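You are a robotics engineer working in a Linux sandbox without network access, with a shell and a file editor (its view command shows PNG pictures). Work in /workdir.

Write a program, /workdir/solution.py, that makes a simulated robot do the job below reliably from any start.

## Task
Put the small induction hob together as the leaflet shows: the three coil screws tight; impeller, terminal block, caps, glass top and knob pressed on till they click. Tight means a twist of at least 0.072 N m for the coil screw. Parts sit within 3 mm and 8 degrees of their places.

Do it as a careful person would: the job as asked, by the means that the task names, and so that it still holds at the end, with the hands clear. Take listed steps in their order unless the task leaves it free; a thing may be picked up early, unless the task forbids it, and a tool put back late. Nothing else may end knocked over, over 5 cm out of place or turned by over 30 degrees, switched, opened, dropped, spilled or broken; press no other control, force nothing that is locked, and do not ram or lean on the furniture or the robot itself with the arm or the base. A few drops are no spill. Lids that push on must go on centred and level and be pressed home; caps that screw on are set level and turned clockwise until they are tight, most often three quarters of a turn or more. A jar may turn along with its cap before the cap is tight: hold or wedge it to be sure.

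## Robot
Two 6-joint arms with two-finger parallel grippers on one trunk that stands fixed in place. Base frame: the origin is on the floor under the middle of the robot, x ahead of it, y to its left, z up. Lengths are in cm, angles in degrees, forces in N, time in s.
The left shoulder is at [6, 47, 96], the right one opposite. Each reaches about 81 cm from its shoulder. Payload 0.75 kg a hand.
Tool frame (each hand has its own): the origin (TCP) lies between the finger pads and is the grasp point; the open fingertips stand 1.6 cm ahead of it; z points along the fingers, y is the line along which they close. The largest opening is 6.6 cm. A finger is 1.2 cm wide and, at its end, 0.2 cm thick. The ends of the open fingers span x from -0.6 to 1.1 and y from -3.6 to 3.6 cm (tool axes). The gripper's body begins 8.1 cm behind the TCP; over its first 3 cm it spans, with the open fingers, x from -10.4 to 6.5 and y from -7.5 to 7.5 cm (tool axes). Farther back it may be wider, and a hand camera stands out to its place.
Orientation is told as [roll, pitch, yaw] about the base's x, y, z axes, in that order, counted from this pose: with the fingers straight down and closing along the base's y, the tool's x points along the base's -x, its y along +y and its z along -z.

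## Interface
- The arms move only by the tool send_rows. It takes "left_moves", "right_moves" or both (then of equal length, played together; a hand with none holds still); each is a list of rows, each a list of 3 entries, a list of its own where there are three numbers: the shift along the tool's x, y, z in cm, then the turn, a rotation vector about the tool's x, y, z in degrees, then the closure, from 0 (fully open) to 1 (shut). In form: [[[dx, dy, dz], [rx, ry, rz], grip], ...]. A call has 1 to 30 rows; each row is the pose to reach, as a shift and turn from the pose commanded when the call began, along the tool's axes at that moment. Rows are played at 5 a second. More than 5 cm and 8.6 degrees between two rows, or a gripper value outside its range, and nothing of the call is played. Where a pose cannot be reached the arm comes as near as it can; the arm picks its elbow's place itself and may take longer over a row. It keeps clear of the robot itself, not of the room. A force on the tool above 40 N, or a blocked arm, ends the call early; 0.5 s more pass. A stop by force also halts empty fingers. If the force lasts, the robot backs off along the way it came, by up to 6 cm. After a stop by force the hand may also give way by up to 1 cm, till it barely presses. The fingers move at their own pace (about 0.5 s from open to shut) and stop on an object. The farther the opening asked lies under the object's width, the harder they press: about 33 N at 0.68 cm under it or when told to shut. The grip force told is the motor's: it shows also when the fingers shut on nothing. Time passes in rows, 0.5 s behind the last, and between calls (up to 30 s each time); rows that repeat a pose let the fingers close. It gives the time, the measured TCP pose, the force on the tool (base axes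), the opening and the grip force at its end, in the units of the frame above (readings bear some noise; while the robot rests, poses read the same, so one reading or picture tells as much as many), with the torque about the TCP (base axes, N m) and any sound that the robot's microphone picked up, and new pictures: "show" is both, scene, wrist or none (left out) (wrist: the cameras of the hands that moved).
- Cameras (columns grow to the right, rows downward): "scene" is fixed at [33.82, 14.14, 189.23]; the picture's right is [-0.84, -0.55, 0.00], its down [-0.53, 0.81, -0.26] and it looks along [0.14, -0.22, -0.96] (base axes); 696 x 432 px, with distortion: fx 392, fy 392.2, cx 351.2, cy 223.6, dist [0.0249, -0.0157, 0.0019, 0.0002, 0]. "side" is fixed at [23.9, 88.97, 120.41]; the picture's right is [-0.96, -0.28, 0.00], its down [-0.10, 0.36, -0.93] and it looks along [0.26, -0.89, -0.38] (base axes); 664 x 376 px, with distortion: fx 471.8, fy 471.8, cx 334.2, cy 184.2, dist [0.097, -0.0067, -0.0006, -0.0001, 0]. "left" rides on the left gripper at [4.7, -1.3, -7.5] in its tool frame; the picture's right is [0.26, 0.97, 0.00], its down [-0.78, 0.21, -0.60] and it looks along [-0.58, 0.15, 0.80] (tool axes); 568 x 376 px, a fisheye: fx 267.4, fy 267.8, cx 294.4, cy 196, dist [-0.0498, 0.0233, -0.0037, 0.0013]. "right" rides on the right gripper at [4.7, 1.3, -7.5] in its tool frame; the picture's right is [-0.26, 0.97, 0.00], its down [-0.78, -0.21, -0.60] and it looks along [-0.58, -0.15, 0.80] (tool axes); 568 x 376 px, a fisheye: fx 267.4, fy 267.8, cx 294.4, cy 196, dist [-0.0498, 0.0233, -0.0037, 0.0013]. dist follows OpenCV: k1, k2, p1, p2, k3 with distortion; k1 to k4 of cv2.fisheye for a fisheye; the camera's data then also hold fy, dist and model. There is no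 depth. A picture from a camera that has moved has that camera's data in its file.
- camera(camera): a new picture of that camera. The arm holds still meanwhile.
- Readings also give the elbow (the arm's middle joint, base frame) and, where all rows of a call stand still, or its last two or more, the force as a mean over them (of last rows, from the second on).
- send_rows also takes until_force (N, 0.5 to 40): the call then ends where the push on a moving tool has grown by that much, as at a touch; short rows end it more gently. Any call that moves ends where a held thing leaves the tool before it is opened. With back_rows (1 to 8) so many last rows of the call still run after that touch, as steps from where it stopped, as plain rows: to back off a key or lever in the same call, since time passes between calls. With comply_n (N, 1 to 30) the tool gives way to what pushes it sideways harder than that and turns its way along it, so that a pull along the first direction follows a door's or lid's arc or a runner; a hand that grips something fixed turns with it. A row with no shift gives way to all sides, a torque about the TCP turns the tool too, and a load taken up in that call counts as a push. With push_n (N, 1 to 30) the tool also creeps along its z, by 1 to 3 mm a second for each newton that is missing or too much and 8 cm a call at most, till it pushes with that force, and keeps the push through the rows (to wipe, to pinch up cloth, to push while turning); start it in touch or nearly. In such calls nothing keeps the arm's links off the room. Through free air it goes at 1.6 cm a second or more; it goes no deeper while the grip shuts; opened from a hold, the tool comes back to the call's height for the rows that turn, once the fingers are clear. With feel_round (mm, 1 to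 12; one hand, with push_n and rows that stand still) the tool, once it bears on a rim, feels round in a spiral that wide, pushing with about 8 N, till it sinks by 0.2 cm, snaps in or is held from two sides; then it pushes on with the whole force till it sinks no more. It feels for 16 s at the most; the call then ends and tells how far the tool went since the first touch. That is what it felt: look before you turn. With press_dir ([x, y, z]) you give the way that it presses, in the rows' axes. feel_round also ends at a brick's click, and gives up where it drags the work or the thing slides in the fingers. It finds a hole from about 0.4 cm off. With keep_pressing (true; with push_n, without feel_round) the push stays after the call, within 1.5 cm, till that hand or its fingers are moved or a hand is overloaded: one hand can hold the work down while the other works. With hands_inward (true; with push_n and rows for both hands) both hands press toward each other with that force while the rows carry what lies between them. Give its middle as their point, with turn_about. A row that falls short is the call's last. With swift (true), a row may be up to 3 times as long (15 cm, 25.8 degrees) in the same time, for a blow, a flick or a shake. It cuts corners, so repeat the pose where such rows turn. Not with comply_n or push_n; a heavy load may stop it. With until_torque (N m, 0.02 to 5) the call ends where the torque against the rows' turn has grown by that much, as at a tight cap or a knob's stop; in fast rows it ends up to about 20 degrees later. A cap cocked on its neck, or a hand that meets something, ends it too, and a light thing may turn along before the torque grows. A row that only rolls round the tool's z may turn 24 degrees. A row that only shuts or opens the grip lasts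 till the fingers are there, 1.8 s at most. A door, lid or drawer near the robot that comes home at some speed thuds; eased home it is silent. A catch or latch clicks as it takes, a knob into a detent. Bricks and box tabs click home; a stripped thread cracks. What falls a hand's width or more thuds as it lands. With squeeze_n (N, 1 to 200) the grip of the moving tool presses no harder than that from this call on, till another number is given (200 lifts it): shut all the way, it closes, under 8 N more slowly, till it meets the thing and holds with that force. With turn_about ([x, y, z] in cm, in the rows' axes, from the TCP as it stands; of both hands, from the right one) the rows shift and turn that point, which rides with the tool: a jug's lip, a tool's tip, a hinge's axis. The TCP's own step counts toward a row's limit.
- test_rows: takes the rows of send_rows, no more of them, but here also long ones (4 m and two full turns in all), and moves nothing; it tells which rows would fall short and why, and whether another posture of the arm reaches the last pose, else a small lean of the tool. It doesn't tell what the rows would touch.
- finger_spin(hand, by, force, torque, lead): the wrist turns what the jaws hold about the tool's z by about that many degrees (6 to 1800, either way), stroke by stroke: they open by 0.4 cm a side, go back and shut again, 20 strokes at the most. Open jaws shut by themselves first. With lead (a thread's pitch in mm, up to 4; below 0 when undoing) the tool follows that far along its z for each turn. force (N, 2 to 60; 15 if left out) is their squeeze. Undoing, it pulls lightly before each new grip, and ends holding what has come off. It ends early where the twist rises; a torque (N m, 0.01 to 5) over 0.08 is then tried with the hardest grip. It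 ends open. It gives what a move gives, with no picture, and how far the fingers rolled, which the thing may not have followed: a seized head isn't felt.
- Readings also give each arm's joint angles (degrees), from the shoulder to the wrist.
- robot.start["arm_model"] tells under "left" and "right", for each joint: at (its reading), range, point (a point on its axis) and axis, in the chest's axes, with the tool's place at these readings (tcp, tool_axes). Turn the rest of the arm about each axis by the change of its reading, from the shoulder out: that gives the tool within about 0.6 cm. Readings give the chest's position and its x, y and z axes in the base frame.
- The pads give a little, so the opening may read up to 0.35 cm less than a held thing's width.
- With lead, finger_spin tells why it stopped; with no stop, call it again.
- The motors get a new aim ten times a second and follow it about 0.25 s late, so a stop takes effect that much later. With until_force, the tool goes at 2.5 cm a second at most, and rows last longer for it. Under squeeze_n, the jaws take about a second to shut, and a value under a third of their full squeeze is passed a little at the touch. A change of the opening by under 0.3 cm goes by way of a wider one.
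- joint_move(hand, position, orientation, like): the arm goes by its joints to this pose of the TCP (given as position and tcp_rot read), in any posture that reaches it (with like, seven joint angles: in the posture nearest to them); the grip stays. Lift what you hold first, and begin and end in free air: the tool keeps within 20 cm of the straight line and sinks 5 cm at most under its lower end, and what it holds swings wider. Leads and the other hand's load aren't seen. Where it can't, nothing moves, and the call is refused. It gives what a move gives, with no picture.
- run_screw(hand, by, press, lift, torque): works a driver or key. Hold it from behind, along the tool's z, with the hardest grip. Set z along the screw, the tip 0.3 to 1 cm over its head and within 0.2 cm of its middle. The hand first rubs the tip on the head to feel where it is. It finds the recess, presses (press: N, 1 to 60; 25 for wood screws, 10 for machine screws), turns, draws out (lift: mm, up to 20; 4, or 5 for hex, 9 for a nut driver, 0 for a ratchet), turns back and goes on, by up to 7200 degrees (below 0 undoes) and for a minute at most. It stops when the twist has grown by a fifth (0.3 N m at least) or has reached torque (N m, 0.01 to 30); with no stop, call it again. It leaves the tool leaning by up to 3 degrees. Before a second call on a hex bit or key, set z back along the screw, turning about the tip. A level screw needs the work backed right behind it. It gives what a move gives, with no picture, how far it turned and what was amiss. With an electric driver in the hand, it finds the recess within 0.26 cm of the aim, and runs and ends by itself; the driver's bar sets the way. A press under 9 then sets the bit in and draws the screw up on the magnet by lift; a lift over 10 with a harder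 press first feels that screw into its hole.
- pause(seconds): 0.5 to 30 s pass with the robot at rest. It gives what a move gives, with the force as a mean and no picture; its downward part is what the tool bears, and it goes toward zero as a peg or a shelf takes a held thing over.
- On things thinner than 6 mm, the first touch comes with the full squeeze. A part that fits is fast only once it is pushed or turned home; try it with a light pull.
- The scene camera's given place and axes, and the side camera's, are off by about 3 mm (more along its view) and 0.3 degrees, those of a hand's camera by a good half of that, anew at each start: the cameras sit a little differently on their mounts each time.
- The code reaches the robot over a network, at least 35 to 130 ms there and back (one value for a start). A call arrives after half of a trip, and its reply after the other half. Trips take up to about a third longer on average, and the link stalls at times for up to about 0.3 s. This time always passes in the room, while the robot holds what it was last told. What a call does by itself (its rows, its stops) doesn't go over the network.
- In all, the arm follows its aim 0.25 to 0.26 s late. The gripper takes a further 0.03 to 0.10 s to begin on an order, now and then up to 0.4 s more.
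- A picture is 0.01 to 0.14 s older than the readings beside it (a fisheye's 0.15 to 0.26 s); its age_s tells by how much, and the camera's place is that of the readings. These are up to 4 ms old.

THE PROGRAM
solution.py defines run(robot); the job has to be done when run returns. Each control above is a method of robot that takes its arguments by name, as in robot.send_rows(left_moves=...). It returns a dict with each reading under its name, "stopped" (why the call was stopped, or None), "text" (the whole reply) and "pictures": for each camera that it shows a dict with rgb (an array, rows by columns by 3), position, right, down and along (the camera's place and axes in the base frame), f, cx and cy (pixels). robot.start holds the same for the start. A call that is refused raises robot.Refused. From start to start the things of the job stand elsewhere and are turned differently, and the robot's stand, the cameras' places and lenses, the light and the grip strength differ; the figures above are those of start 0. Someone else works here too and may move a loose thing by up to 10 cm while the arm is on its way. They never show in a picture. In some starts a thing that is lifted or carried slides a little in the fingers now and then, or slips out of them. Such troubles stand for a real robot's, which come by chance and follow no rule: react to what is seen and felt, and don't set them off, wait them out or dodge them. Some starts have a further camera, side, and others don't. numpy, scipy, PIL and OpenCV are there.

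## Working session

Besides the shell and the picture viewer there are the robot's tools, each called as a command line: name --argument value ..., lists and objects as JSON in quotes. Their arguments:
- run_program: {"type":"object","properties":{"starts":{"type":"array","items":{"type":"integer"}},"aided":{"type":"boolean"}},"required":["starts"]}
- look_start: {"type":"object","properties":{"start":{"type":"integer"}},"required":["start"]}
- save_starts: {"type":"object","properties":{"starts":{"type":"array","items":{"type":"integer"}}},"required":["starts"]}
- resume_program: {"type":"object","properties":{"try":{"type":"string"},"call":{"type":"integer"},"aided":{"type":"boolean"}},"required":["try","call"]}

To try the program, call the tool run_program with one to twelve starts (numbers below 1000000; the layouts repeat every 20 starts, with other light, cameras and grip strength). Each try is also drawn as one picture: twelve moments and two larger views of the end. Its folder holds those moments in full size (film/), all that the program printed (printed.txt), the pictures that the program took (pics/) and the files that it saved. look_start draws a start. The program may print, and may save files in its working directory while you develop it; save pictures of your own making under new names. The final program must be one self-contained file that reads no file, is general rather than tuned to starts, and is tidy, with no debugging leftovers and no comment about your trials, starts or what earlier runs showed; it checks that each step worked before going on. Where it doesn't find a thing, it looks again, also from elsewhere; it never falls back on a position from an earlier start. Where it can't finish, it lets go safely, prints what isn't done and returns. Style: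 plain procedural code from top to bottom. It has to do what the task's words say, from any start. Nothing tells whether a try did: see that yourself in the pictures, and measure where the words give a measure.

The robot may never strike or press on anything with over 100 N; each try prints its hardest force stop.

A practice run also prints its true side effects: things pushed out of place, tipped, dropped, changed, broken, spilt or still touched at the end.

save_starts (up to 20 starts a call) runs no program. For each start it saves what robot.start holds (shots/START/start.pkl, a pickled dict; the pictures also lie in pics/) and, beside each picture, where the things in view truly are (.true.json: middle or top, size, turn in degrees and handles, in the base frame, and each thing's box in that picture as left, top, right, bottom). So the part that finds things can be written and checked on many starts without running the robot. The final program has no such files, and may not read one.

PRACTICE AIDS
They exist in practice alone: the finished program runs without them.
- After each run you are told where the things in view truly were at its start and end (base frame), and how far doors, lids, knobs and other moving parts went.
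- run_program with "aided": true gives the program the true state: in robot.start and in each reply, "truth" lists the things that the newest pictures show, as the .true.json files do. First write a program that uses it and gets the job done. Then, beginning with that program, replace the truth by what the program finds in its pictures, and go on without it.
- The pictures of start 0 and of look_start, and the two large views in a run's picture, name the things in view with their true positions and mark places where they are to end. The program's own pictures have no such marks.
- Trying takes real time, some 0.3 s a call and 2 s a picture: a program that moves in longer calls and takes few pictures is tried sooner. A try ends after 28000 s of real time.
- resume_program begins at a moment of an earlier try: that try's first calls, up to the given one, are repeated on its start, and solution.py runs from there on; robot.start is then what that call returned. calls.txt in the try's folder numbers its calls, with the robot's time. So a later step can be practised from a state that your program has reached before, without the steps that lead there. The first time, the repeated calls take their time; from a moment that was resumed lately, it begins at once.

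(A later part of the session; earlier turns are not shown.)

```bash
cd /workdir && cat src/a_math.py src/b_solids.py src/b2_kit.py
```

```text
import functools
import itertools
from collections import namedtuple
from types import SimpleNamespace

import cv2
import numpy as np
from scipy.optimize import least_squares
from scipy.spatial.distance import cdist
from scipy.spatial.transform import Rotation

# ----------------------------------------------------------------------------
# Poses (4 x 4 matrices; centimetres and degrees throughout)
# ----------------------------------------------------------------------------

inv = np.linalg.inv
norm = np.linalg.norm


def shift(x=0.0, y=0.0, z=0.0):
    pose = np.eye(4)
    pose[:3, 3] = x, y, z
    return pose


def turn(x=0.0, y=0.0, z=0.0):
    """Rotation by a rotation vector."""
    pose = np.eye(4)
    pose[:3, :3] = cv2.Rodrigues(np.radians([x, y, z]))[0]
    return pose


def nudge(six):
    """Pose from a shift and a rotation vector."""
    pose = turn(*six[3:])
    pose[:3, 3] = six[:3]
    return pose


def six_of(pose):
    """Shift and rotation vector of a pose."""
    return np.r_[pose[:3, 3], Rotation.from_matrix(pose[:3, :3]).as_rotvec(degrees=True)]


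def carry(pose, points):
    return np.asarray(points, float) @ pose[:3, :3].T + pose[:3, 3]


def wrap(angle, period=360.0):
    return (angle + period / 2) % period - period / 2


def bearing(vector):
    return np.degrees(np.arctan2(vector[1], vector[0]))


def yaw_of(pose):
    return np.degrees(np.arctan2(pose[1, 0] - pose[0, 1], pose[0, 0] + pose[1, 1]))


def tilt_of(pose):
    return np.degrees(np.arccos(np.clip(pose[2, 2], -1, 1)))


def polar(radius, angle):
    return radius * np.array([np.cos(np.radians(angle)), np.sin(np.radians(angle))])


# ----------------------------------------------------------------------------
# Shapes: upright prisms with rounded corners
# ----------------------------------------------------------------------------

# use: which edges show (t top, b bottom, s sides, r a rounded rim) and whether it hides what is behind it (o)
Solid = namedtuple("Solid", "x y hx hy corner z0 z1 yaw use")


def block(x, y, hx, hy, z0, z1, use="tbso", corner=0.0, yaw=0.0):
    return Solid(x, y, hx, hy, corner, z0, z1, yaw, use)


def drum(x, y, radius, z0, z1, use="tbso"):
    return Solid(x, y, radius, radius, radius, z0, z1, 0.0, use)


def circle(x, y, radius, z):
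    return drum(x, y, radius, z, z, "t")


def moved(shape, x, y, z):
    return [solid._replace(x=solid.x + x, y=solid.y + y, z0=solid.z0 + z, z1=solid.z1 + z) for solid in shape]


def spacing(solid):
    return min(max((solid.hx + solid.hy) / 18, 0.07), 0.6)


@functools.cache
def outline(solid):
    """Points round a solid's plan, in order, and their outward normals."""
    step = spacing(solid)
    points, normals = [], []
    for side in range(4):
        out, along = polar(1, 90 * side), polar(1, 90 * side + 90)
        depth, half = (solid.hy, solid.hx) if side % 2 else (solid.hx, solid.hy)
        flat = half - solid.corner
        count = int(round(2 * flat / step))
        for i in range(count):
            points.append(out * depth + along * flat * ((2 * i + 1) / count - 1))
            normals.append(out)
        count = int(round(solid.corner * np.pi / 2 / step))
        for i in range(count):
            normals.append(polar(1, 90 * (side + (i + 0.5) / count)))
            points.append(out * (depth - solid.corner) + along * flat + normals[-1] * solid.corner)
    spin = turn(z=solid.yaw)[:2, :2]
    return np.array(points) @ spin.T + (solid.x, solid.y), np.array(normals) @ spin.T


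def edges_of(shape, eye):
    """Edges that face the eye, as rows of a point and the stretch of edge round it."""
    rows = []
    for solid in shape:
        if solid.use == "o":
            continue
        points, normals = outline(solid)
        facing = ((eye[:2] - points) * normals).sum(1) > 0
        along = normals[:, ::-1] * (-1, 1) * spacing(solid)
        for letter, z, whole in (("t", solid.z1, eye[2] > solid.z1), ("b", solid.z0, eye[2] < solid.z0)):
            if letter in solid.use:
                rows.append(np.insert(np.c_[points, along], [2, 4], [z, 0], axis=1)[facing | whole])
        if "r" in solid.use:
            out, up = polar(0.2, bearing((((eye[:2] - points) * normals).sum(1), eye[2] - solid.z1)) + np.where(facing, 90, -90))
            rows.append(np.c_[points + out[:, None] * normals, solid.z1 + up, along, 0 * up])
        if "s" in solid.use:
            heights = np.arange(solid.z0 + 0.07, solid.z1 - 0.03, 0.1)
            rows.append(np.reshape([[x, y, z, 0, 0, 0.1] for x, y in flanks(solid, eye) for z in heights], (-1, 6)))
    return np.vstack(rows)


def flanks(solid, eye):
    """The two places where the line of sight grazes a solid's plan."""
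    spin = turn(z=solid.yaw)[:2, :2]
    local = (eye[:2] - (solid.x, solid.y)) @ spin
    inner = np.array([solid.hx, solid.hy]) - solid.corner
    if norm(np.maximum(abs(local) - inner, 0)) < solid.corner + 0.2:
        return []
    centres = inner * np.array([[1, 1], [1, -1], [-1, 1], [-1, -1]])
    middle = bearing(-local)
    angles = wrap(bearing((centres - local).T) - middle)
    spread = np.degrees(np.arcsin(solid.corner / norm(centres - local, axis=1)))
    places = []
    for sign in (1, -1):
        i = np.argmax(sign * angles + spread)
        places.append(centres[i] + polar(solid.corner, middle + angles[i] + sign * (spread[i] + 90)))
    return np.array(places) @ spin.T + (solid.x, solid.y)


def hidden_by(shape, points, eye, grow):
    """Which of the points the shape, grown by a margin, hides from the eye."""
    hidden = np.zeros(len(points), bool)
    for solid in shape:
        if "o" not in solid.use:
            continue
        to_solid = turn(z=-solid.yaw) @ shift(-solid.x, -solid.y, -(solid.z0 + solid.z1) / 2)
        start = carry(to_solid, points)
        way = carry(to_solid, eye) - start + 1e-9
        half = np.maximum(np.array([solid.hx, solid.hy, (solid.z1 - solid.z0) / 2]) + grow, 0.01)
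        if solid.corner < solid.hx:
            half[:2] -= 0.3 * solid.corner
        a, b = (-half - start) / way, (half - start) / way
        enter, leave = np.minimum(a, b).max(1), np.maximum(a, b).min(1)
        if solid.corner == solid.hx == solid.hy:
            length = (way[:, :2] ** 2).sum(1)
            middle = -(start[:, :2] * way[:, :2]).sum(1) / length
            chord = np.sqrt(np.maximum(middle ** 2 - ((start[:, :2] ** 2).sum(1) - half[0] ** 2) / length, 0))
            enter, leave = np.maximum(enter, middle - chord), np.minimum(leave, middle + chord)
        hidden |= np.maximum(enter, 0) < np.minimum(leave, 1)
    return hidden


def distance_to(shape, points):
    """Distance of points from a shape, below zero inside it."""
    nearest = np.full(points.shape[:-1], np.inf)
    for solid in shape:
        if "o" in solid.use:
            local = carry(turn(z=-solid.yaw) @ shift(-solid.x, -solid.y, -(solid.z0 + solid.z1) / 2), points)
            x, y, z = np.moveaxis(abs(local), -1, 0)
            plan = corner_distance(x - solid.hx + solid.corner, y - solid.hy + solid.corner) - solid.corner
            nearest = np.minimum(nearest, corner_distance(plan, z - (solid.z1 - solid.z0) / 2))
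    return nearest


def corner_distance(a, b):
    return np.hypot(np.maximum(a, 0), np.maximum(b, 0)) + np.minimum(np.maximum(a, b), 0)


# ----------------------------------------------------------------------------
# The kit: each shape stands on its own origin, the way it sits in the hob
# ----------------------------------------------------------------------------

COIL_MIDDLE = np.array([2.3, 0.0])
COIL_ANGLES = (0, 120, 240)
COIL_POSTS = [COIL_MIDDLE + polar(8, angle) for angle in COIL_ANGLES]
MODULE_PEGS = [(7.8, -1.9), (2.2, 9.5)]
STRIP_PEGS = [(-12, 7.7), (-12, -7.7)]
WALL = SimpleNamespace(x=14.2, y=11.8, top=4.8, bottom=0.9, floor=1.2)

BOARD = [block(0, 0, 19, 45, -1.2, 0, "to")]
BASE = [
    block(0, 0, WALL.x, WALL.y, WALL.bottom, WALL.top - 0.28, "r", 1.0),
    block(0, 0, WALL.x, WALL.y, WALL.bottom, WALL.floor, "o"),
    *[block(side * WALL.x, 0, 0.2, 12, WALL.bottom, WALL.top - 0.25, "o") for side in (1, -1)],
    *[block(0, side * WALL.y, 14.4, 0.2, WALL.bottom, WALL.top - 0.25, "o") for side in (1, -1)],
    *[circle(9, -7.5, radius, WALL.floor) for radius in (1.5, 1.78, 2.13, 2.41, 2.78, 3.05)],
    *[drum(*post, 0.66, WALL.floor, 3.6) for post in COIL_POSTS],
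    *[circle(*post, 0.21, 3.6) for post in COIL_POSTS],
    *[block(*(post + polar(0.98, angle + side)), 0.5, 0.06, 3.4, 4.0, "to", yaw=angle)
      for post, angle in zip(COIL_POSTS, COIL_ANGLES) for side in (90, -90)],
    *[block(2.3, -7.5 + side * 2.9, 0.5, 0.45, WALL.floor, 2.35) for side in (1, -1)],
    *[drum(x, y, 0.2, 1.2, 1.9, "so") for x, y in ((12, -4.5), (6, -10.5), (12, 8.1), (12, 5.9))],
    *[drum(x, y, 0.61, WALL.floor, 1.5, "to") for x, y in MODULE_PEGS],
    *[drum(10 - x, y, 0.5, WALL.floor, 1.5, "to") for x, y in MODULE_PEGS],
    *[drum(x, y, 0.6, WALL.floor, 3.9) for x, y in STRIP_PEGS],
    *[drum(*peg, 0.23, z, z + 0.7, "s") for pegs, z in ((MODULE_PEGS, 1.5), (STRIP_PEGS, 3.9)) for peg in pegs],
    block(-12, 0, 0.6, 5.5, WALL.floor, 3.9),
]
GLASS = [
    block(-0.1, 0, 14.4, 12, 0.65, 2.55, "tbo", 1.2),
    *[block(0.75, side * 12.8, 2.47, 0.75, 1.2, 2.3, "to", 0.3) for side in (1, -1)],
    circle(*COIL_MIDDLE, 7.25, 2.55), circle(*COIL_MIDDLE, 7.0, 2.55), circle(-12, 5.55, 0.88, 2.55), circle(-12, 2.95, 0.92, 2.55),
    circle(-12, -4.8, 0.48, 2.55), block(-12, -0.6, 0.95, 1.68, 2.55, 2.55, "t"),
]
DRIVER = [block(0, 1.9, 1.7, 1.7, 0, 1.8, "to", 0.8), block(0, -0.7, 1.3, 0.8, 0, 1.8, "to", 0.2),
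          block(0, -3.6, 0.22, 2.1, 0, 1.8, "to"), block(0, 1, 1.0, 2.3, 0, 3.5, "o")]
TERMINAL = [block(0, 0, 0.8, 1.8, 0, 1.2), block(0, 0, 0.7, 0.48, 1.2, 1.65),
            circle(0, 1.1, 0.24, 1.2), circle(0, -1.1, 0.24, 1.2)]
FAN_FRAME = [
    block(0, 0, 3.5, 3.5, 0, 0.3, "tbo", 0.4), drum(0, 0, 1.1, 0.3, 0.7), drum(0, 0, 3.3, 0.3, 1.65, "ts"),
    circle(0, 0, 3.03, 1.65), drum(0, 0, 0.2, 0.7, 1.6, "o"), circle(3, 3, 0.25, 0.3), circle(-3, -3, 0.25, 0.3),
    *[block(*polar(3.16, angle), 0.14, 0.85, 0.3, 1.65, "o", yaw=angle) for angle in range(0, 360, 30)],
]
BAFFLE = [block(0, 0, 0.17, 3, 0.8, 2.3, "tso"), block(0, 0, 0.17, 3, 0, 0.8, "o")]
IMPELLER = [drum(0, 0, 1.2, 0.85, 1.3, "to"), drum(0, 0, 2.8, 0.1, 0.85, "o")]
STRIP = [
    block(0, 0, 1.6, 8.5, 0, 0.16, "to"), block(0, -0.6, 0.7, 1.45, 0.16, 1.4), block(0, -4.8, 0.69, 0.7, 0.16, 0.7),
    drum(0, -4.8, 0.27, 0.7, 3.8, "tso"), drum(0, 5.6, 0.37, 0.16, 0.6, "so"), drum(0, 3.0, 0.37, 0.16, 0.6, "so"),
    circle(0, 7.7, 0.24, 0.16), circle(0, -7.7, 0.24, 0.16),
]
MODULE = [
    block(0, 0, 3.6, 6.5, 0, 0.16, "to"), block(-0.53, -1.2, 2.15, 1.7, 0.16, 1.87),
    block(-1.43, -5, 1.6, 0.7, 0.16, 1.7), block(2.38, 4.4, 0.6, 1.4, 0.16, 1.55), drum(-0.43, 3, 1.28, 0.16, 1.0, "o"),
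    circle(2.8, -5.7, 0.24, 0.16), circle(-2.8, 5.7, 0.24, 0.16),
]
CAP = [drum(0, 0, 0.59, 0, 1.08)]
SPRING = [drum(0, 0, 0.55, 0, 1.65)]
COIL = [
    drum(0, 0, 6.7, 0, 0.5, "tbo"), circle(0, 0, 2.3, 0.5), drum(0, 0, 1.5, 0.5, 1.2, "to"), circle(0, 0, 0.85, 1.2),
    *[block(*polar(7.7, angle), 1.2, 0.7, 0, 0.4, "tbo", yaw=angle) for angle in COIL_ANGLES],
    *[circle(*polar(8, angle), 0.24, 0.4) for angle in COIL_ANGLES],
    *[block(*polar(4.5, angle), 2.3, 0.28, 0.5, 0.8, "to", yaw=angle) for angle in range(0, 360, 60)],
]
SCREW = [drum(0, 0, 0.42, 0.85, 1.17), drum(0, 0, 0.2, 0, 0.85, "o")]
HOLDER = [drum(0, 0, 0.8, 0, 1.5), circle(0, 0, 0.45, 1.5)]
SENSOR = [drum(0, 0, 0.77, 1.05, 1.35), drum(0, 0, 0.35, 0, 1.05, "o")]
KNOB = [drum(0, 0, 1.4, 0, 1.4)]

# Weights on the logarithms of red, green and blue that tell a part's colour from the board's.
PALE, RED, WARM, ANY = (-5, 0, 5), (3, -3, 0), (3, 0, -3), None

# tip: where the fingertips go; yaws: the ways that the hand may face; width and opening: of the jaws.
Grip = namedtuple("Grip", "tip yaws width opening")
ALL_ROUND = range(0, 360, 15)

# period: the turn after which it looks the same (0: round); feet: heights at which it may stand;
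# rest: what it is laid out on.
Kind = namedtuple("Kind", "shape period tint grips feet rest", defaults=((), (0,), ()))


def slats(half_length, offset):
    return [block(0, side * offset, half_length, 0.25, -1, 0, "o") for side in (1, -1)]


# In the order in which they are looked for.
KINDS = {
    "glass top": Kind(GLASS, 360, ANY),
    "base": Kind(BASE, 360, ANY),
    "coil": Kind(COIL, 120, ANY, [Grip((0, 0, 0.62), ALL_ROUND, 3.0, 3.8)], (1, 0), slats(7.4, 4.5)),
    "power module": Kind(MODULE, 360, ANY, [Grip((-0.53, -1.2, 0.7), (90, -90), 4.35, 5.3)], (1, 0), slats(2.9, 3.64)),
    "key strip": Kind(STRIP, 360, ANY, [Grip((0, -0.6, 0.4), (90, -90), 1.4, 2.3)], (1, 0), slats(1.3, 4.76)),
    "fan frame": Kind(FAN_FRAME, 180, WARM, [Grip((*polar(3.13, angle), 0.55), (angle + 90, angle - 90), 0.35, 1.4)
                                             for angle in range(0, 360, 30)]),
    "screwdriver": Kind(DRIVER, 360, ANY),
    "knob": Kind(KNOB, 0, PALE, [Grip((0, 0, 0.4), (0,), 2.9, 3.8)]),
    "impeller": Kind(IMPELLER, 0, PALE, [Grip((0, 0, 0.9), (0,), 2.4, 3.2)]),
    "terminal block": Kind(TERMINAL, 180, WARM, [Grip((0, 0, 0.35), (0, 180), 3.6, 4.5), Grip((0, 0, 0.35), (90, -90), 1.6, 2.4)]),
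    "air baffle": Kind(BAFFLE, 180, PALE, [Grip((0, 0, 1.1), (90, -90), 0.3, 1.4)], rest=[block(0, 0, 0.9, 3.8, 0, 0.8, "o")]),
    "sensor holder": Kind(HOLDER, 0, PALE, [Grip((0, 0, 0.85), (0,), 1.6, 2.4)]),
    "heat sensor": Kind(SENSOR, 0, PALE, [Grip((0, 0, 1.0), (0,), 1.55, 2.4)], rest=[block(0, 0, 1.1, 1.1, 0, 0.9, "o")]),
    "cap": Kind(CAP, 0, RED, [Grip((0, 0, 0.3), (0,), 1.15, 1.9)]),
    "spring": Kind(SPRING, 0, PALE, [Grip((0, 0, 0.6), (0,), 1.1, 1.9)]),
    "screw": Kind(SCREW, 0, PALE, [Grip((0, 0, 0.88), (0,), 0.85, 1.5)], rest=[block(0, 0, 1, 1.5, 0, 0.5, "o")]),
}

# The leaflet's steps inside the base: the part, its seat, and how it is made fast.
STEPS = [
    ("terminal block", (12, 7, WALL.floor), "click"),
    ("fan frame", (9, -7.5, WALL.floor), "set"),
    ("air baffle", (2.3, -7.5, WALL.floor), "set"),
    ("impeller", (9, -7.5, WALL.floor + 0.8), "click"),
    ("power module", (5, 3.8, 1.5), "set"),
    ("key strip", (-12, 0, 3.9), "set"),
    *[("cap", (*peg, 4.06), "click") for peg in STRIP_PEGS],
    *[("cap", (*peg, 1.66), "click") for peg in MODULE_PEGS],
    *[("spring", (-12, y, 4.06), "set") for y in (5.6, 3.0)],
    ("coil", (*COIL_MIDDLE, 3.6), "set"),
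    *[("screw", (*post, 3.15), "screw") for post in COIL_POSTS[::-1]],
    ("sensor holder", (*COIL_MIDDLE, 4.0), "set"),
    ("heat sensor", (*COIL_MIDDLE, 4.45), "set"),
]
```

```bash
cd /workdir && cat src/c_arm.py src/d_vision.py
```

```text
# ----------------------------------------------------------------------------
# Arms: kinematics, errors of the readings, and moves through the joints' friction
# ----------------------------------------------------------------------------

UPPER_ARM = (5.955, 0.0, 30.0)
FOREARM = 30.0
HAND = 19.97
REACH = 59.6
DOWN = np.diag([-1.0, 1.0, -1.0, 1.0])
FINGERTIP = np.array([0.24, 0.0, 1.58])

# Lead of the command over the reading, for a joint that turns back and one that turns on,
# and its growth as the arm stretches out.
LEAD = np.array([[-0.2, -1.45, -0.85, -0.2, -0.2, -0.3], [0.2, -0.1, 0.1, 0.2, 0.15, 0.3]])
LEAD_GROWTH = np.array([[0, -0.95, -0.35, 0, 0, 0], [0, -0.2, 0.15, 0, 0, 0]])

# N cm per degree that a joint is held back from its command.
STIFFNESS = np.array([140, 420, 460, 55, 100, 30])

arms = {}
link = SimpleNamespace(robot=None, time=0.0, clicks=0, pops=0)


class Setback(Exception):
    """A step did not come off."""


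def forward(arm, q):
    elbow = shift(*arm.shoulder) @ turn(z=q[0]) @ turn(y=q[1]) @ shift(*UPPER_ARM) @ turn(y=q[2])
    return elbow @ shift(z=FOREARM) @ turn(z=q[3]) @ turn(y=q[4]) @ turn(z=q[5]) @ shift(z=HAND)


def wrist_of(arm, pose):
    """The wrist's place at true poses of the tool, counted from the shoulder."""
    return pose[..., :3, 3] - HAND * pose[..., :3, 2] - arm.shoulder - arm.errors[6:9]


def joints_for(arm, pose):
    wrist, upper = pose[:3, 3] - HAND * pose[:3, 2] - arm.shoulder, norm(UPPER_ARM)
    crank = bearing(UPPER_ARM[::-2])
    cosine = (wrist @ wrist - upper ** 2 - FOREARM ** 2) / (2 * upper * FOREARM)
    bend = np.degrees(np.arccos(np.clip(cosine, -1, 1)))
    waist = bearing(wrist)
    pitch = bearing((wrist[2], norm(wrist[:2]))) - bearing(polar(FOREARM, bend) + (upper, 0))
    hand = (turn(z=waist) @ turn(y=pitch + bend)).T @ pose
    return np.array([waist, pitch - crank, bend + crank, bearing(hand[:, 2]), tilt_of(hand),
                     bearing((-hand[2, 0], hand[2, 1]))])


def true_pose(arm, q):
    """Where the tool truly is at these joint readings."""
    return shift(*arm.errors[6:9]) @ forward(arm, q + arm.errors[:6])


def reading_for(arm, pose):
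    """The joint readings at which the tool truly has this pose."""
    return joints_for(arm, shift(*-arm.errors[6:9]) @ pose) - arm.errors[:6]


def within_reach(arm, pose):
    """The pose, drawn toward the shoulder as far as it has to be."""
    wrist = wrist_of(arm, pose)
    excess = norm(wrist[:2]) - np.sqrt(REACH ** 2 - wrist[2] ** 2)
    return shift(*polar(-max(excess, 0), bearing(wrist))) @ pose


def tip_of(pose):
    return pose[..., :3, :3] @ FINGERTIP + pose[..., :3, 3]


def pose_read(reply, hand):
    pose = shift(*reply[hand + "_position"])
    pose[:3, :3] = Rotation.from_euler("xyz", reply[hand + "_tcp_rot"], degrees=True).as_matrix()
    return pose @ DOWN


def take_readings(reply):
    link.time = reply["time"]
    link.clicks += "snap" in reply["text"]
    link.pops += " pop" in reply["text"]
    for hand, arm in arms.items():
        arm.q = joints_for(arm, pose_read(reply, hand))
        arm.pose = true_pose(arm, arm.q)
        arm.gap = reply[hand + "_finger_gap"]
        arm.grip_force = reply[hand + "_gripper_force"]
        arm.force = np.array(reply.get(hand + "_mean force", reply[hand + "_ft_force"]))


def connect(robot):
    link.robot = robot
    for hand in ("left", "right"):
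        shoulder = np.round(robot.start["chest position"], 1) + robot.start["arm_model"][hand]["point"][1]
        arms[hand] = SimpleNamespace(name=hand, shoulder=shoulder, errors=np.zeros(15), grip=0.0, load=np.zeros(3),
                                     command=None, lead_fix=np.zeros((2, 6)),
                                     mount=inv(pose_read(robot.start, hand)) @ given_pose(robot.start["pictures"][hand]))
    take_readings(robot.start)


def lead_to(arm, q):
    """The joint command that brings the arm to these readings against its friction and its load."""
    arm.edge = np.clip(arm.edge + (q - arm.aim) / 0.06, 0, 1)
    arm.aim = q
    stretch = (norm(wrist_of(arm, forward(arm, q))[:2]) - 35) / 20
    back, on = LEAD + stretch * LEAD_GROWTH + arm.lead_fix
    command = q + back + (on - back) * arm.edge
    if arm.load.any():
        levers = np.degrees([tip_of(forward(arm, q + step)) - tip_of(forward(arm, q)) for step in np.eye(6)])
        command += levers @ arm.load / STIFFNESS
    return command


def regain(arm):
    """Make the commanded pose known again, as it is not at first and after a stop."""
    if arm.command is None:
        arm.aim, arm.edge = arm.q, np.full(6, 0.5)
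        command = forward(arm, lead_to(arm, arm.q))
        angles = Rotation.from_matrix((command @ DOWN)[:3, :3]).as_euler("xyz", degrees=True)
        take_readings(link.robot.joint_move(hand=arm.name, position=command[:3, 3].tolist(), orientation=angles.tolist()))
        arm.command = command


def aimed(arm):
    """The true pose that the arm was last sent to."""
    regain(arm)
    return true_pose(arm, arm.aim)


def follow(paths, **options):
    """Play lists of true poses, about one row each, with one hand or both; gives the last reply."""
    moving = [arms[hand] for hand in paths]
    for arm in moving:
        regain(arm)
    rows = [[arm.command for arm in moving]]
    for poses in zip(*paths.values()):
        last = rows[-1]
        steps = np.array([six_of(inv(start) @ forward(arm, lead_to(arm, reading_for(arm, pose))))
                          for arm, start, pose in zip(moving, last, poses)])
        count = int((norm(steps.reshape(-1, 2, 3), axis=2) / (4.7, 8.3)).max()) + 1
        rows += [[start @ nudge(step * (i + 1) / count) for start, step in zip(last, steps)] for i in range(count)]
    for chunk in np.array_split(rows[1:], np.ceil((len(rows) - 1) / 24)):
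        moves = {}
        for arm, poses in zip(moving, chunk.swapaxes(0, 1)):
            steps = [six_of(inv(arm.command) @ pose).round(2) for pose in poses]
            moves[arm.name + "_moves"] = [[step[:3].tolist(), step[3:].tolist(), arm.grip] for step in steps]
            arm.command = arm.command @ nudge(steps[-1])
        reply = link.robot.send_rows(**moves, **options)
        take_readings(reply)
        if reply["stopped"] or "out of reach" in reply["text"]:
            for arm in moving:
                arm.command = None
            raise Setback(reply["stopped"] or "out of reach")
    return reply


def easing(length):
    """Shares of a way that is so many full rows long, with ever shorter rows at its end."""
    left, step = [0.0], 0.08
    while left[-1] + 1.2 * step < length:
        left.append(left[-1] + step)
        step = min(2.3 * step, 1)
    return 1 - np.array(left[::-1]) / max(length, 1e-6)


def way_between(arm, start, goal, step):
    """Poses along which the wrist goes straight in plan, the tool climbs evenly and its roll stays clear of the stops."""
    ends = []
    for end in (start, goal):
        heading = bearing(wrist_of(arm, end))
        lean = polar(tilt_of(end @ DOWN), bearing(end[:, 2]) - 90)
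        yaw = yaw_of(turn(*-lean) @ end @ DOWN)
        ends.append(np.r_[carry(end, (0, 0, -HAND))[:2], end[2, 3], lean, heading + wrap(yaw - heading)])
    change = ends[1] - ends[0]
    poses = []
    for share in easing(max(norm((goal - start)[:3, 3]) / step, norm(change[3:]) / 7.5)):
        x, y, z, *lean, yaw = ends[0] + share * change
        pose = shift(x, y) @ turn(*lean) @ turn(z=yaw) @ DOWN @ shift(z=HAND)
        poses.append(within_reach(arm, shift(z=z - pose[2, 3]) @ pose))
    return poses


def go(arm, pose, step=3.0):
    follow({arm.name: way_between(arm, aimed(arm), pose, step)})


def go_through(stops, step=3.0):
    """Take one hand or both, in step, through equally many poses."""
    paths = {hand: [aimed(arms[hand])] for hand in stops}
    for goals in zip(*stops.values()):
        ways = [way_between(arms[hand], paths[hand][-1], goal, step) for hand, goal in zip(stops, goals)]
        count = max(map(len, ways))
        for hand, way in zip(stops, ways):
            paths[hand] += way + way[-1:] * (count - len(way))
    follow({hand: path[1:] for hand, path in paths.items()})


def stay(arm, rows=1, **options):
    return follow({arm.name: [aimed(arm)] * rows}, **options)


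def miss(arm, pose):
    """How far the fingertips are from where this pose has them."""
    return tip_of(arm.pose) - tip_of(pose)


def learn_lead(arm):
    """After a move through free air: correct the lead by what the joints fell short."""
    short = np.clip(arm.aim - arm.q, -0.8, 0.8)
    arm.lead_fix = np.clip(0.97 * arm.lead_fix + short * (0.2 + 0.4 * np.array([1 - arm.edge, arm.edge])), -1.5, 1.5)
    arm.aim = arm.q


def settle(arm, pose, tolerance=0.06, step=1.5):
    """Go to a pose in free air and correct till the readings agree."""
    go(arm, pose, step)
    for attempt in range(10):
        if norm(miss(arm, pose) * (1, 1, 0.6)) < tolerance * (1 + attempt / 8):
            break
        learn_lead(arm)
        go(arm, pose)


def closure(gap):
    return float(np.clip(1 - gap / 6.58, 0, 1))


def set_gap(hands, gap, force=200):
    for arm in hands:
        arm.grip = closure(gap)
    follow({arm.name: [aimed(arm)] * 2 for arm in hands}, squeeze_n=force)


def hand_at(tip, yaw, lean=0.0):
    """Tool pose with the fingertips at a point, its camera facing along yaw, leaning that way."""
    return shift(*tip) @ turn(z=yaw) @ turn(y=-lean) @ DOWN @ shift(*-FINGERTIP)


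# ----------------------------------------------------------------------------
# Pictures: cameras, edges, and fitting shapes to them
# ----------------------------------------------------------------------------

# Sections of a finger in the tool's frame: z, least and most x, least and most y beyond the opening.
FINGER = np.array([[1.58, -0.36, 0.83, 0, 0.28], [-3.0, -2.05, 1.87, 0, 2.15], [-4.0, -2.45, 2.2, -0.1, 2.6],
                   [-4.5, -2.65, 3.0, -0.2, 3.2], [-5.5, -3.0, 3.6, -0.4, 3.6]])

# How far each error of an arm may lie off: its joints, its stand, the camera's place and turn.
ERROR_SPREAD = np.array([0.7, 0.6, 0.5, 2.3, 1.7, 2.6, 0.5, 0.3, 0.25] + [0.17] * 3 + [0.2] * 3)

# How far a thing that stands on the board may lie off: shift and turn.
FLAT = np.array([0.3, 0.3, 0.02, 0.01, 0.01, 3])


def finger_sections(gap, heights):
    """Corner points of both fingers, by side, height and corner."""
    bounds = [np.interp(-heights, -FINGER[:, 0], column) for column in FINGER.T[1:]]
    corners = np.array([[x, gap / 2 + y, heights] for x in bounds[:2] for y in bounds[2:]]).transpose(2, 0, 1)
    return np.array([corners, corners * (1, -1, 1)])


def given_pose(picture):
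    pose = shift(*picture["position"])
    pose[:3, :3] = Rotation.from_matrix(np.transpose([picture[key] for key in ("right", "down", "along")])).as_matrix()
    return pose


def place_view(view):
    """Set a hand camera's pose by its arm's readings and errors."""
    errors = view.arm.errors
    view.tool.pose = true_pose(view.arm, view.q)
    view.pose = view.tool.pose @ shift(*errors[9:12]) @ view.arm.mount @ turn(*errors[12:])


def project(view, points):
    lens, k = view.lens, view.lens["dist"]
    x, y, z = np.moveaxis(carry(inv(view.pose), points), -1, 0)
    if lens["model"] == "fisheye":
        radius = np.hypot(x, y) + 1e-9
        angle = np.arctan2(radius, z)
        scale = angle * np.polyval([*k[::-1], 1], angle * angle) / radius
        u, v = x * scale, y * scale
    else:
        x, y = x / z, y / z
        square = x * x + y * y
        scale = np.polyval([k[4], k[1], k[0], 1], np.minimum(square, 2))
        u = x * scale + 2 * k[2] * x * y + k[3] * (square + 2 * x * x)
        v = y * scale + 2 * k[3] * x * y + k[2] * (square + 2 * y * y)
    return np.stack([lens["f"] * u + lens["cx"], lens["fy"] * v + lens["cy"]], -1)


def sample(image, pixels, method=cv2.INTER_LINEAR):
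    return cv2.remap(image, pixels.astype(np.float32), None, method)


def mask_view(view):
    """Mark the pixels that show neither the picture's rim nor the fingers."""
    rows, columns = np.indices(view.image.shape[:2])
    free = np.ones(rows.shape, np.uint8)
    if view.arm:
        free[np.hypot(columns - view.lens["cx"], rows - view.lens["cy"]) > 1.02 * view.lens["f"]] = 0
        for finger in project(view, carry(view.tool.pose, finger_sections(view.gap + 0.2, np.linspace(1.8, -8, 21)))):
            for pair in zip(finger, finger[1:]):
                cv2.fillConvexPoly(free, cv2.convexHull(np.vstack(pair).round().astype(np.int32)), 0)
    view.free = cv2.erode(free, np.ones((5, 5)), borderValue=0).astype(np.float32)


def view_of(picture, arm=None):
    image = cv2.GaussianBlur(np.asarray(picture["rgb"], np.float32) / 128, (0, 0), 0.6)
    slopes = cv2.Scharr(image, -1, 1, 0) / 32, cv2.Scharr(image, -1, 0, 1) / 32
    ridges = ((slopes[0] + 1j * slopes[1]) ** 2).sum(-1)
    ridges /= cv2.dilate(abs(ridges), np.ones((3, 3))) + 0.025 ** 2
    view = SimpleNamespace(lens=picture, image=image, arm=arm, pose=given_pose(picture), slopes=slopes,
                           ridges=np.dstack([ridges.real, ridges.imag]))
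    if arm:
        view.q, view.gap, view.tool = arm.q, arm.gap, SimpleNamespace()
        place_view(view)
    mask_view(view)
    return view


def look(arm=None):
    """A new picture from a hand's camera or, with no arm, from the scene camera."""
    if arm:
        return view_of(stay(arm, show="wrist")["pictures"][arm.name], arm)
    return view_of(link.robot.camera(camera="scene")["pictures"]["scene"])


def sighting(view, thing, others=()):
    """A view, a thing, and those of its edges that the view should show."""
    eye = carry(inv(thing.pose), view.pose[:3, 3])
    edges = edges_of(thing.shape, eye)
    edges = edges[sample(view.free, project(view, carry(thing.pose, edges[None, :, :3])))[0] > 0.9]
    edges = edges[~hidden_by(thing.shape, edges[:, :3], eye, -0.03)]
    for other in others:
        if other is not thing:
            to_other = inv(other.pose) @ thing.pose
            edges = edges[~hidden_by(other.shape, carry(to_other, edges[:, :3]), carry(to_other, eye), -0.03)]
    return view, thing, edges


def finger_sighting(view):
    """The edges of the open fingers, which tell how the camera sits on the hand."""
    edges = []
    for side in (1, -1):
        inner = view.gap / 2 + 0.105
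        for start, end, count in (((0.76, inner + 0.03, 1.87), (1.825, inner + 1.86, -3.03), 25),
                                  ((-0.29, inner, 1.87), (-1.205, inner, -3.03), 25),
                                  ((-0.1, inner, 1.87), (0.76, inner, 1.87), 7)):
            start, end = np.array([start, end]) * (1, side, 1)
            edges += [[*(start + share * (end - start)), *(end - start) / count] for share in np.linspace(0.04, 0.8, count)]
    return view, view.tool, np.array(edges)


def edge_motion(view, thing, edges):
    """For each edge point: its pixel, how that moves per nudge of the thing, the way across the edge, and a weight."""
    points = edges[:, None, :3]
    pixels = project(view, carry(thing.pose, points + 1e-3 * np.eye(4, 3)))
    per_shift = (pixels[:, :3] - pixels[:, 3:]) * 1e3
    along = np.einsum("nij,ni->nj", per_shift, edges[:, 3:])
    length = norm(along, axis=1) + 1e-9
    per_turn = np.radians(np.cross(points, per_shift.swapaxes(1, 2))).swapaxes(1, 2)
    return pixels[:, 3], np.hstack([per_shift, per_turn]), along[:, ::-1] * (1, -1) / length[:, None], np.minimum(length / 4, 1)


def edge_offsets(view, thing, edges, width):
    """For each edge point: pixels moved per nudge of the thing, pixels to the picture's edge, support, weight."""
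    pixels, per_nudge, across, weight = edge_motion(view, thing, edges)
    steps = np.arange(-round(2.5 * width + 1), round(2.5 * width + 1) + 0.1, 0.5)
    line = pixels[:, None] + steps[:, None] * across[:, None]
    by_column, by_row = (sample(slope, line, cv2.INTER_CUBIC) for slope in view.slopes)
    a, b = across.T[:, :, None, None]
    strength = ((by_column * a + by_row * b) ** 2).sum(-1)
    clean = np.maximum(strength - 3 * ((by_row * a - by_column * b) ** 2).sum(-1), 0)
    if thing is not getattr(view, "tool", None):
        clean *= sample(view.free, line)
    before, here, after, clean = strength[:, :-2], strength[:, 1:-1], strength[:, 2:], clean[:, 1:-1]
    peak = (here > before) & (here >= after)
    place = steps[1:-1] + peak * 0.25 * (before - after) / np.minimum(before + after - 2 * here, -1e-12)
    share = peak * clean / (clean + 0.025 ** 2) * np.exp(-0.5 * (place / width) ** 2)
    support = np.minimum(share.sum(1), 1)
    share *= np.sqrt(clean)
    offset = (share * place).sum(1) / (share.sum(1) + 1e-12)
    return np.einsum("nij,nj->ni", per_nudge, across), offset, support, weight


def support_of(sightings):
    """The share of the expected edges that the pictures do show."""
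    found = expected = 0.0
    for view, thing, edges in sightings:
        if len(edges):
            _, _, support, weight = edge_offsets(view, thing, edges, 1.2)
            found, expected = found + support @ weight, expected + weight.sum()
    return found / (expected + 1)


def rough_guess(sightings, nudges, stiffness):
    """The numbers that lay the edges best onto the pictures, by random trials that close in on the best ones."""
    terms, normal, total = [], 0.0, 1e-9
    for entry, per_number in zip(sightings, nudges.swapaxes(0, 1)):
        pixels, per_nudge, across, weight = edge_motion(*entry)
        kept = np.diff(np.cumsum(weight).astype(int), prepend=-1) > 0
        motion = np.einsum("ki,nij->knj", per_number, per_nudge[kept]).reshape(len(stiffness), -1)
        terms.append((entry[0], pixels[kept], motion, polar(1, 2 * bearing(across[kept].T)).T.ravel()))
        normal, total = normal + motion @ motion.T, total + kept.sum()
    chance = np.random.default_rng(0)
    best = np.zeros((20, len(stiffness)))
    for blur in (1e3, 3, 2, 1.2, 0.7):
        scatter = chance.multivariate_normal(0 * stiffness, inv(np.diag(stiffness) / 2 + normal / total / blur ** 2), (60, 20))
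        guesses = np.vstack([best[:1], *(best + scatter)])
        merit = -0.5 * guesses ** 2 @ stiffness
        for view, pixels, motion, ways in terms:
            found = sample(view.ridges * view.free[..., None], pixels + (guesses @ motion).reshape(len(guesses), -1, 2))
            merit += found.reshape(len(guesses), -1) @ ways
        best = guesses[np.argsort(-merit)[:20]]
    return best[0]


def adjust(sightings, arrange, spread, widths=(1.5, 1.2, 1, 1), start=None):
    """Find the numbers, each near zero by its spread, for which arrange() lays the edges onto the pictures."""
    sightings = [entry for entry in sightings if len(entry[2])]
    stiffness = np.asarray(spread, float) ** -2
    numbers = 0 * stiffness if start is None else start
    trials = []
    for change in 1e-4 * np.eye(len(numbers) + 1, len(numbers)):
        arrange(numbers + change)
        trials.append([inv(view.pose) @ thing.pose for view, thing, _ in sightings])
    trials = np.reshape(trials, (len(trials), -1, 4, 4))
    nudges = 1e4 * (inv(trials[-1]) @ trials[:-1])[..., [0, 1, 2, 2, 0, 1], [3, 3, 3, 1, 2, 0]]
    nudges[..., 3:] = np.degrees(nudges[..., 3:])
    if start is None:
        numbers = rough_guess(sightings, nudges, stiffness)
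        arrange(numbers)
    for width in widths:
        normal, pull = np.diag(stiffness), -numbers * stiffness
        for i, entry in enumerate(sightings):
            per_nudge, offset, support, weight = edge_offsets(*entry, width)
            per_number = per_nudge @ nudges[:, i].T
            weight = weight * support / (support + 0.3) / (0.5 + width) ** 2
            normal += per_number.T @ (per_number * weight[:, None])
            pull += per_number.T @ (offset * weight)
        numbers += np.linalg.solve(normal, pull)
        arrange(numbers)
    return numbers


def refit(thing, views, spread, others=()):
    """Correct a thing's pose by the pictures; gives the support for it."""
    start = thing.pose

    def arrange(numbers):
        thing.pose = start @ nudge(numbers)

    sightings = [sighting(view, thing, others) for view in views]
    adjust(sightings, arrange, spread)
    return support_of(sightings)


def grid_of(corner, counts, cell):
    """Points of a level grid."""
    return np.dstack([*np.indices(counts), np.zeros(counts)]) * cell + corner


def plan_view(views, grid, z):
    """What the views show at a level: edges (their doubled direction, as two numbers) and colour."""
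    points = grid + (0, 0, z)
    total, weights = 0.0, 1e-3
    for view in views:
        pixels = project(view, points)
        distance = norm(points - view.pose[:3, 3], axis=-1)
        weight = (sample(view.free, pixels) * ((view.pose[2, 3] - z) / distance) ** 4).astype(np.float32)[..., None]
        colour = sample(view.image, pixels)
        smooth = cv2.GaussianBlur(colour, (0, 0), 0.7)
        edge = ((cv2.Scharr(smooth, -1, 0, 1) + 1j * cv2.Scharr(smooth, -1, 1, 0)) ** 2).sum(-1) / 32 ** 2
        edge /= abs(edge) + 0.08 ** 2
        total, weights = total + weight * np.dstack([edge.real, edge.imag, colour]), weights + weight
    return total / weights


def match(shape, views, middle, reach, yaws, cell):
    """Score a level shape by its top edges at every cell within reach of the middle, for each yaw."""
    above = np.array([0.0, 0.0, 1e3])
    edges = edges_of([solid._replace(use=solid.use.replace("s", "")) for solid in shape], above)
    edges = edges[~hidden_by(shape, edges[:, :3], above, -0.03)]
    lengths = np.cumsum(norm(edges[:, 3:], axis=1))
    edges = edges[np.searchsorted(lengths, np.arange(0, lengths[-1], max(cell, lengths[-1] / 250)))]
    rim = int(norm(edges[:, :2], axis=1).max() / cell) + 2
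    nx, ny = (np.ones(2) * reach / cell).astype(int)
    half = np.array([nx, ny]) + rim
    grid = grid_of((*(middle[:2] - half * cell), 0), 2 * half + 1, cell)
    levels = (edges[:, 2] / cell).round().astype(int)
    plans = {level: plan_view(views, grid, middle[2] + level * cell).transpose(2, 0, 1).copy() for level in set(levels)}
    scores = np.zeros((len(yaws), 2 * nx + 1, 2 * ny + 1), np.float32)
    for score, yaw in zip(scores, yaws):
        corners = (carry(turn(z=yaw), edges[:, :3])[:, :2] / cell).round().astype(int) + rim
        for (i, j), level, (a, b) in zip(corners, levels, polar(-1, 2 * (bearing(edges[:, 3:].T) + yaw)).T.tolist()):
            window = plans[level][:, i:i + 2 * nx + 1, j:j + 2 * ny + 1]
            score += a * window[0] + b * window[1]
    return scores / len(edges), grid[rim:-rim, rim:-rim] + (0, 0, middle[2])


def best_match(shape, views, middle, reach, yaws, cell):
    scores, places = match(shape, views, middle, reach, yaws, cell)
    k, i, j = np.unravel_index(scores.argmax(), scores.shape)
    return scores[k, i, j], shift(*places[i, j]) @ turn(z=yaws[k])
```

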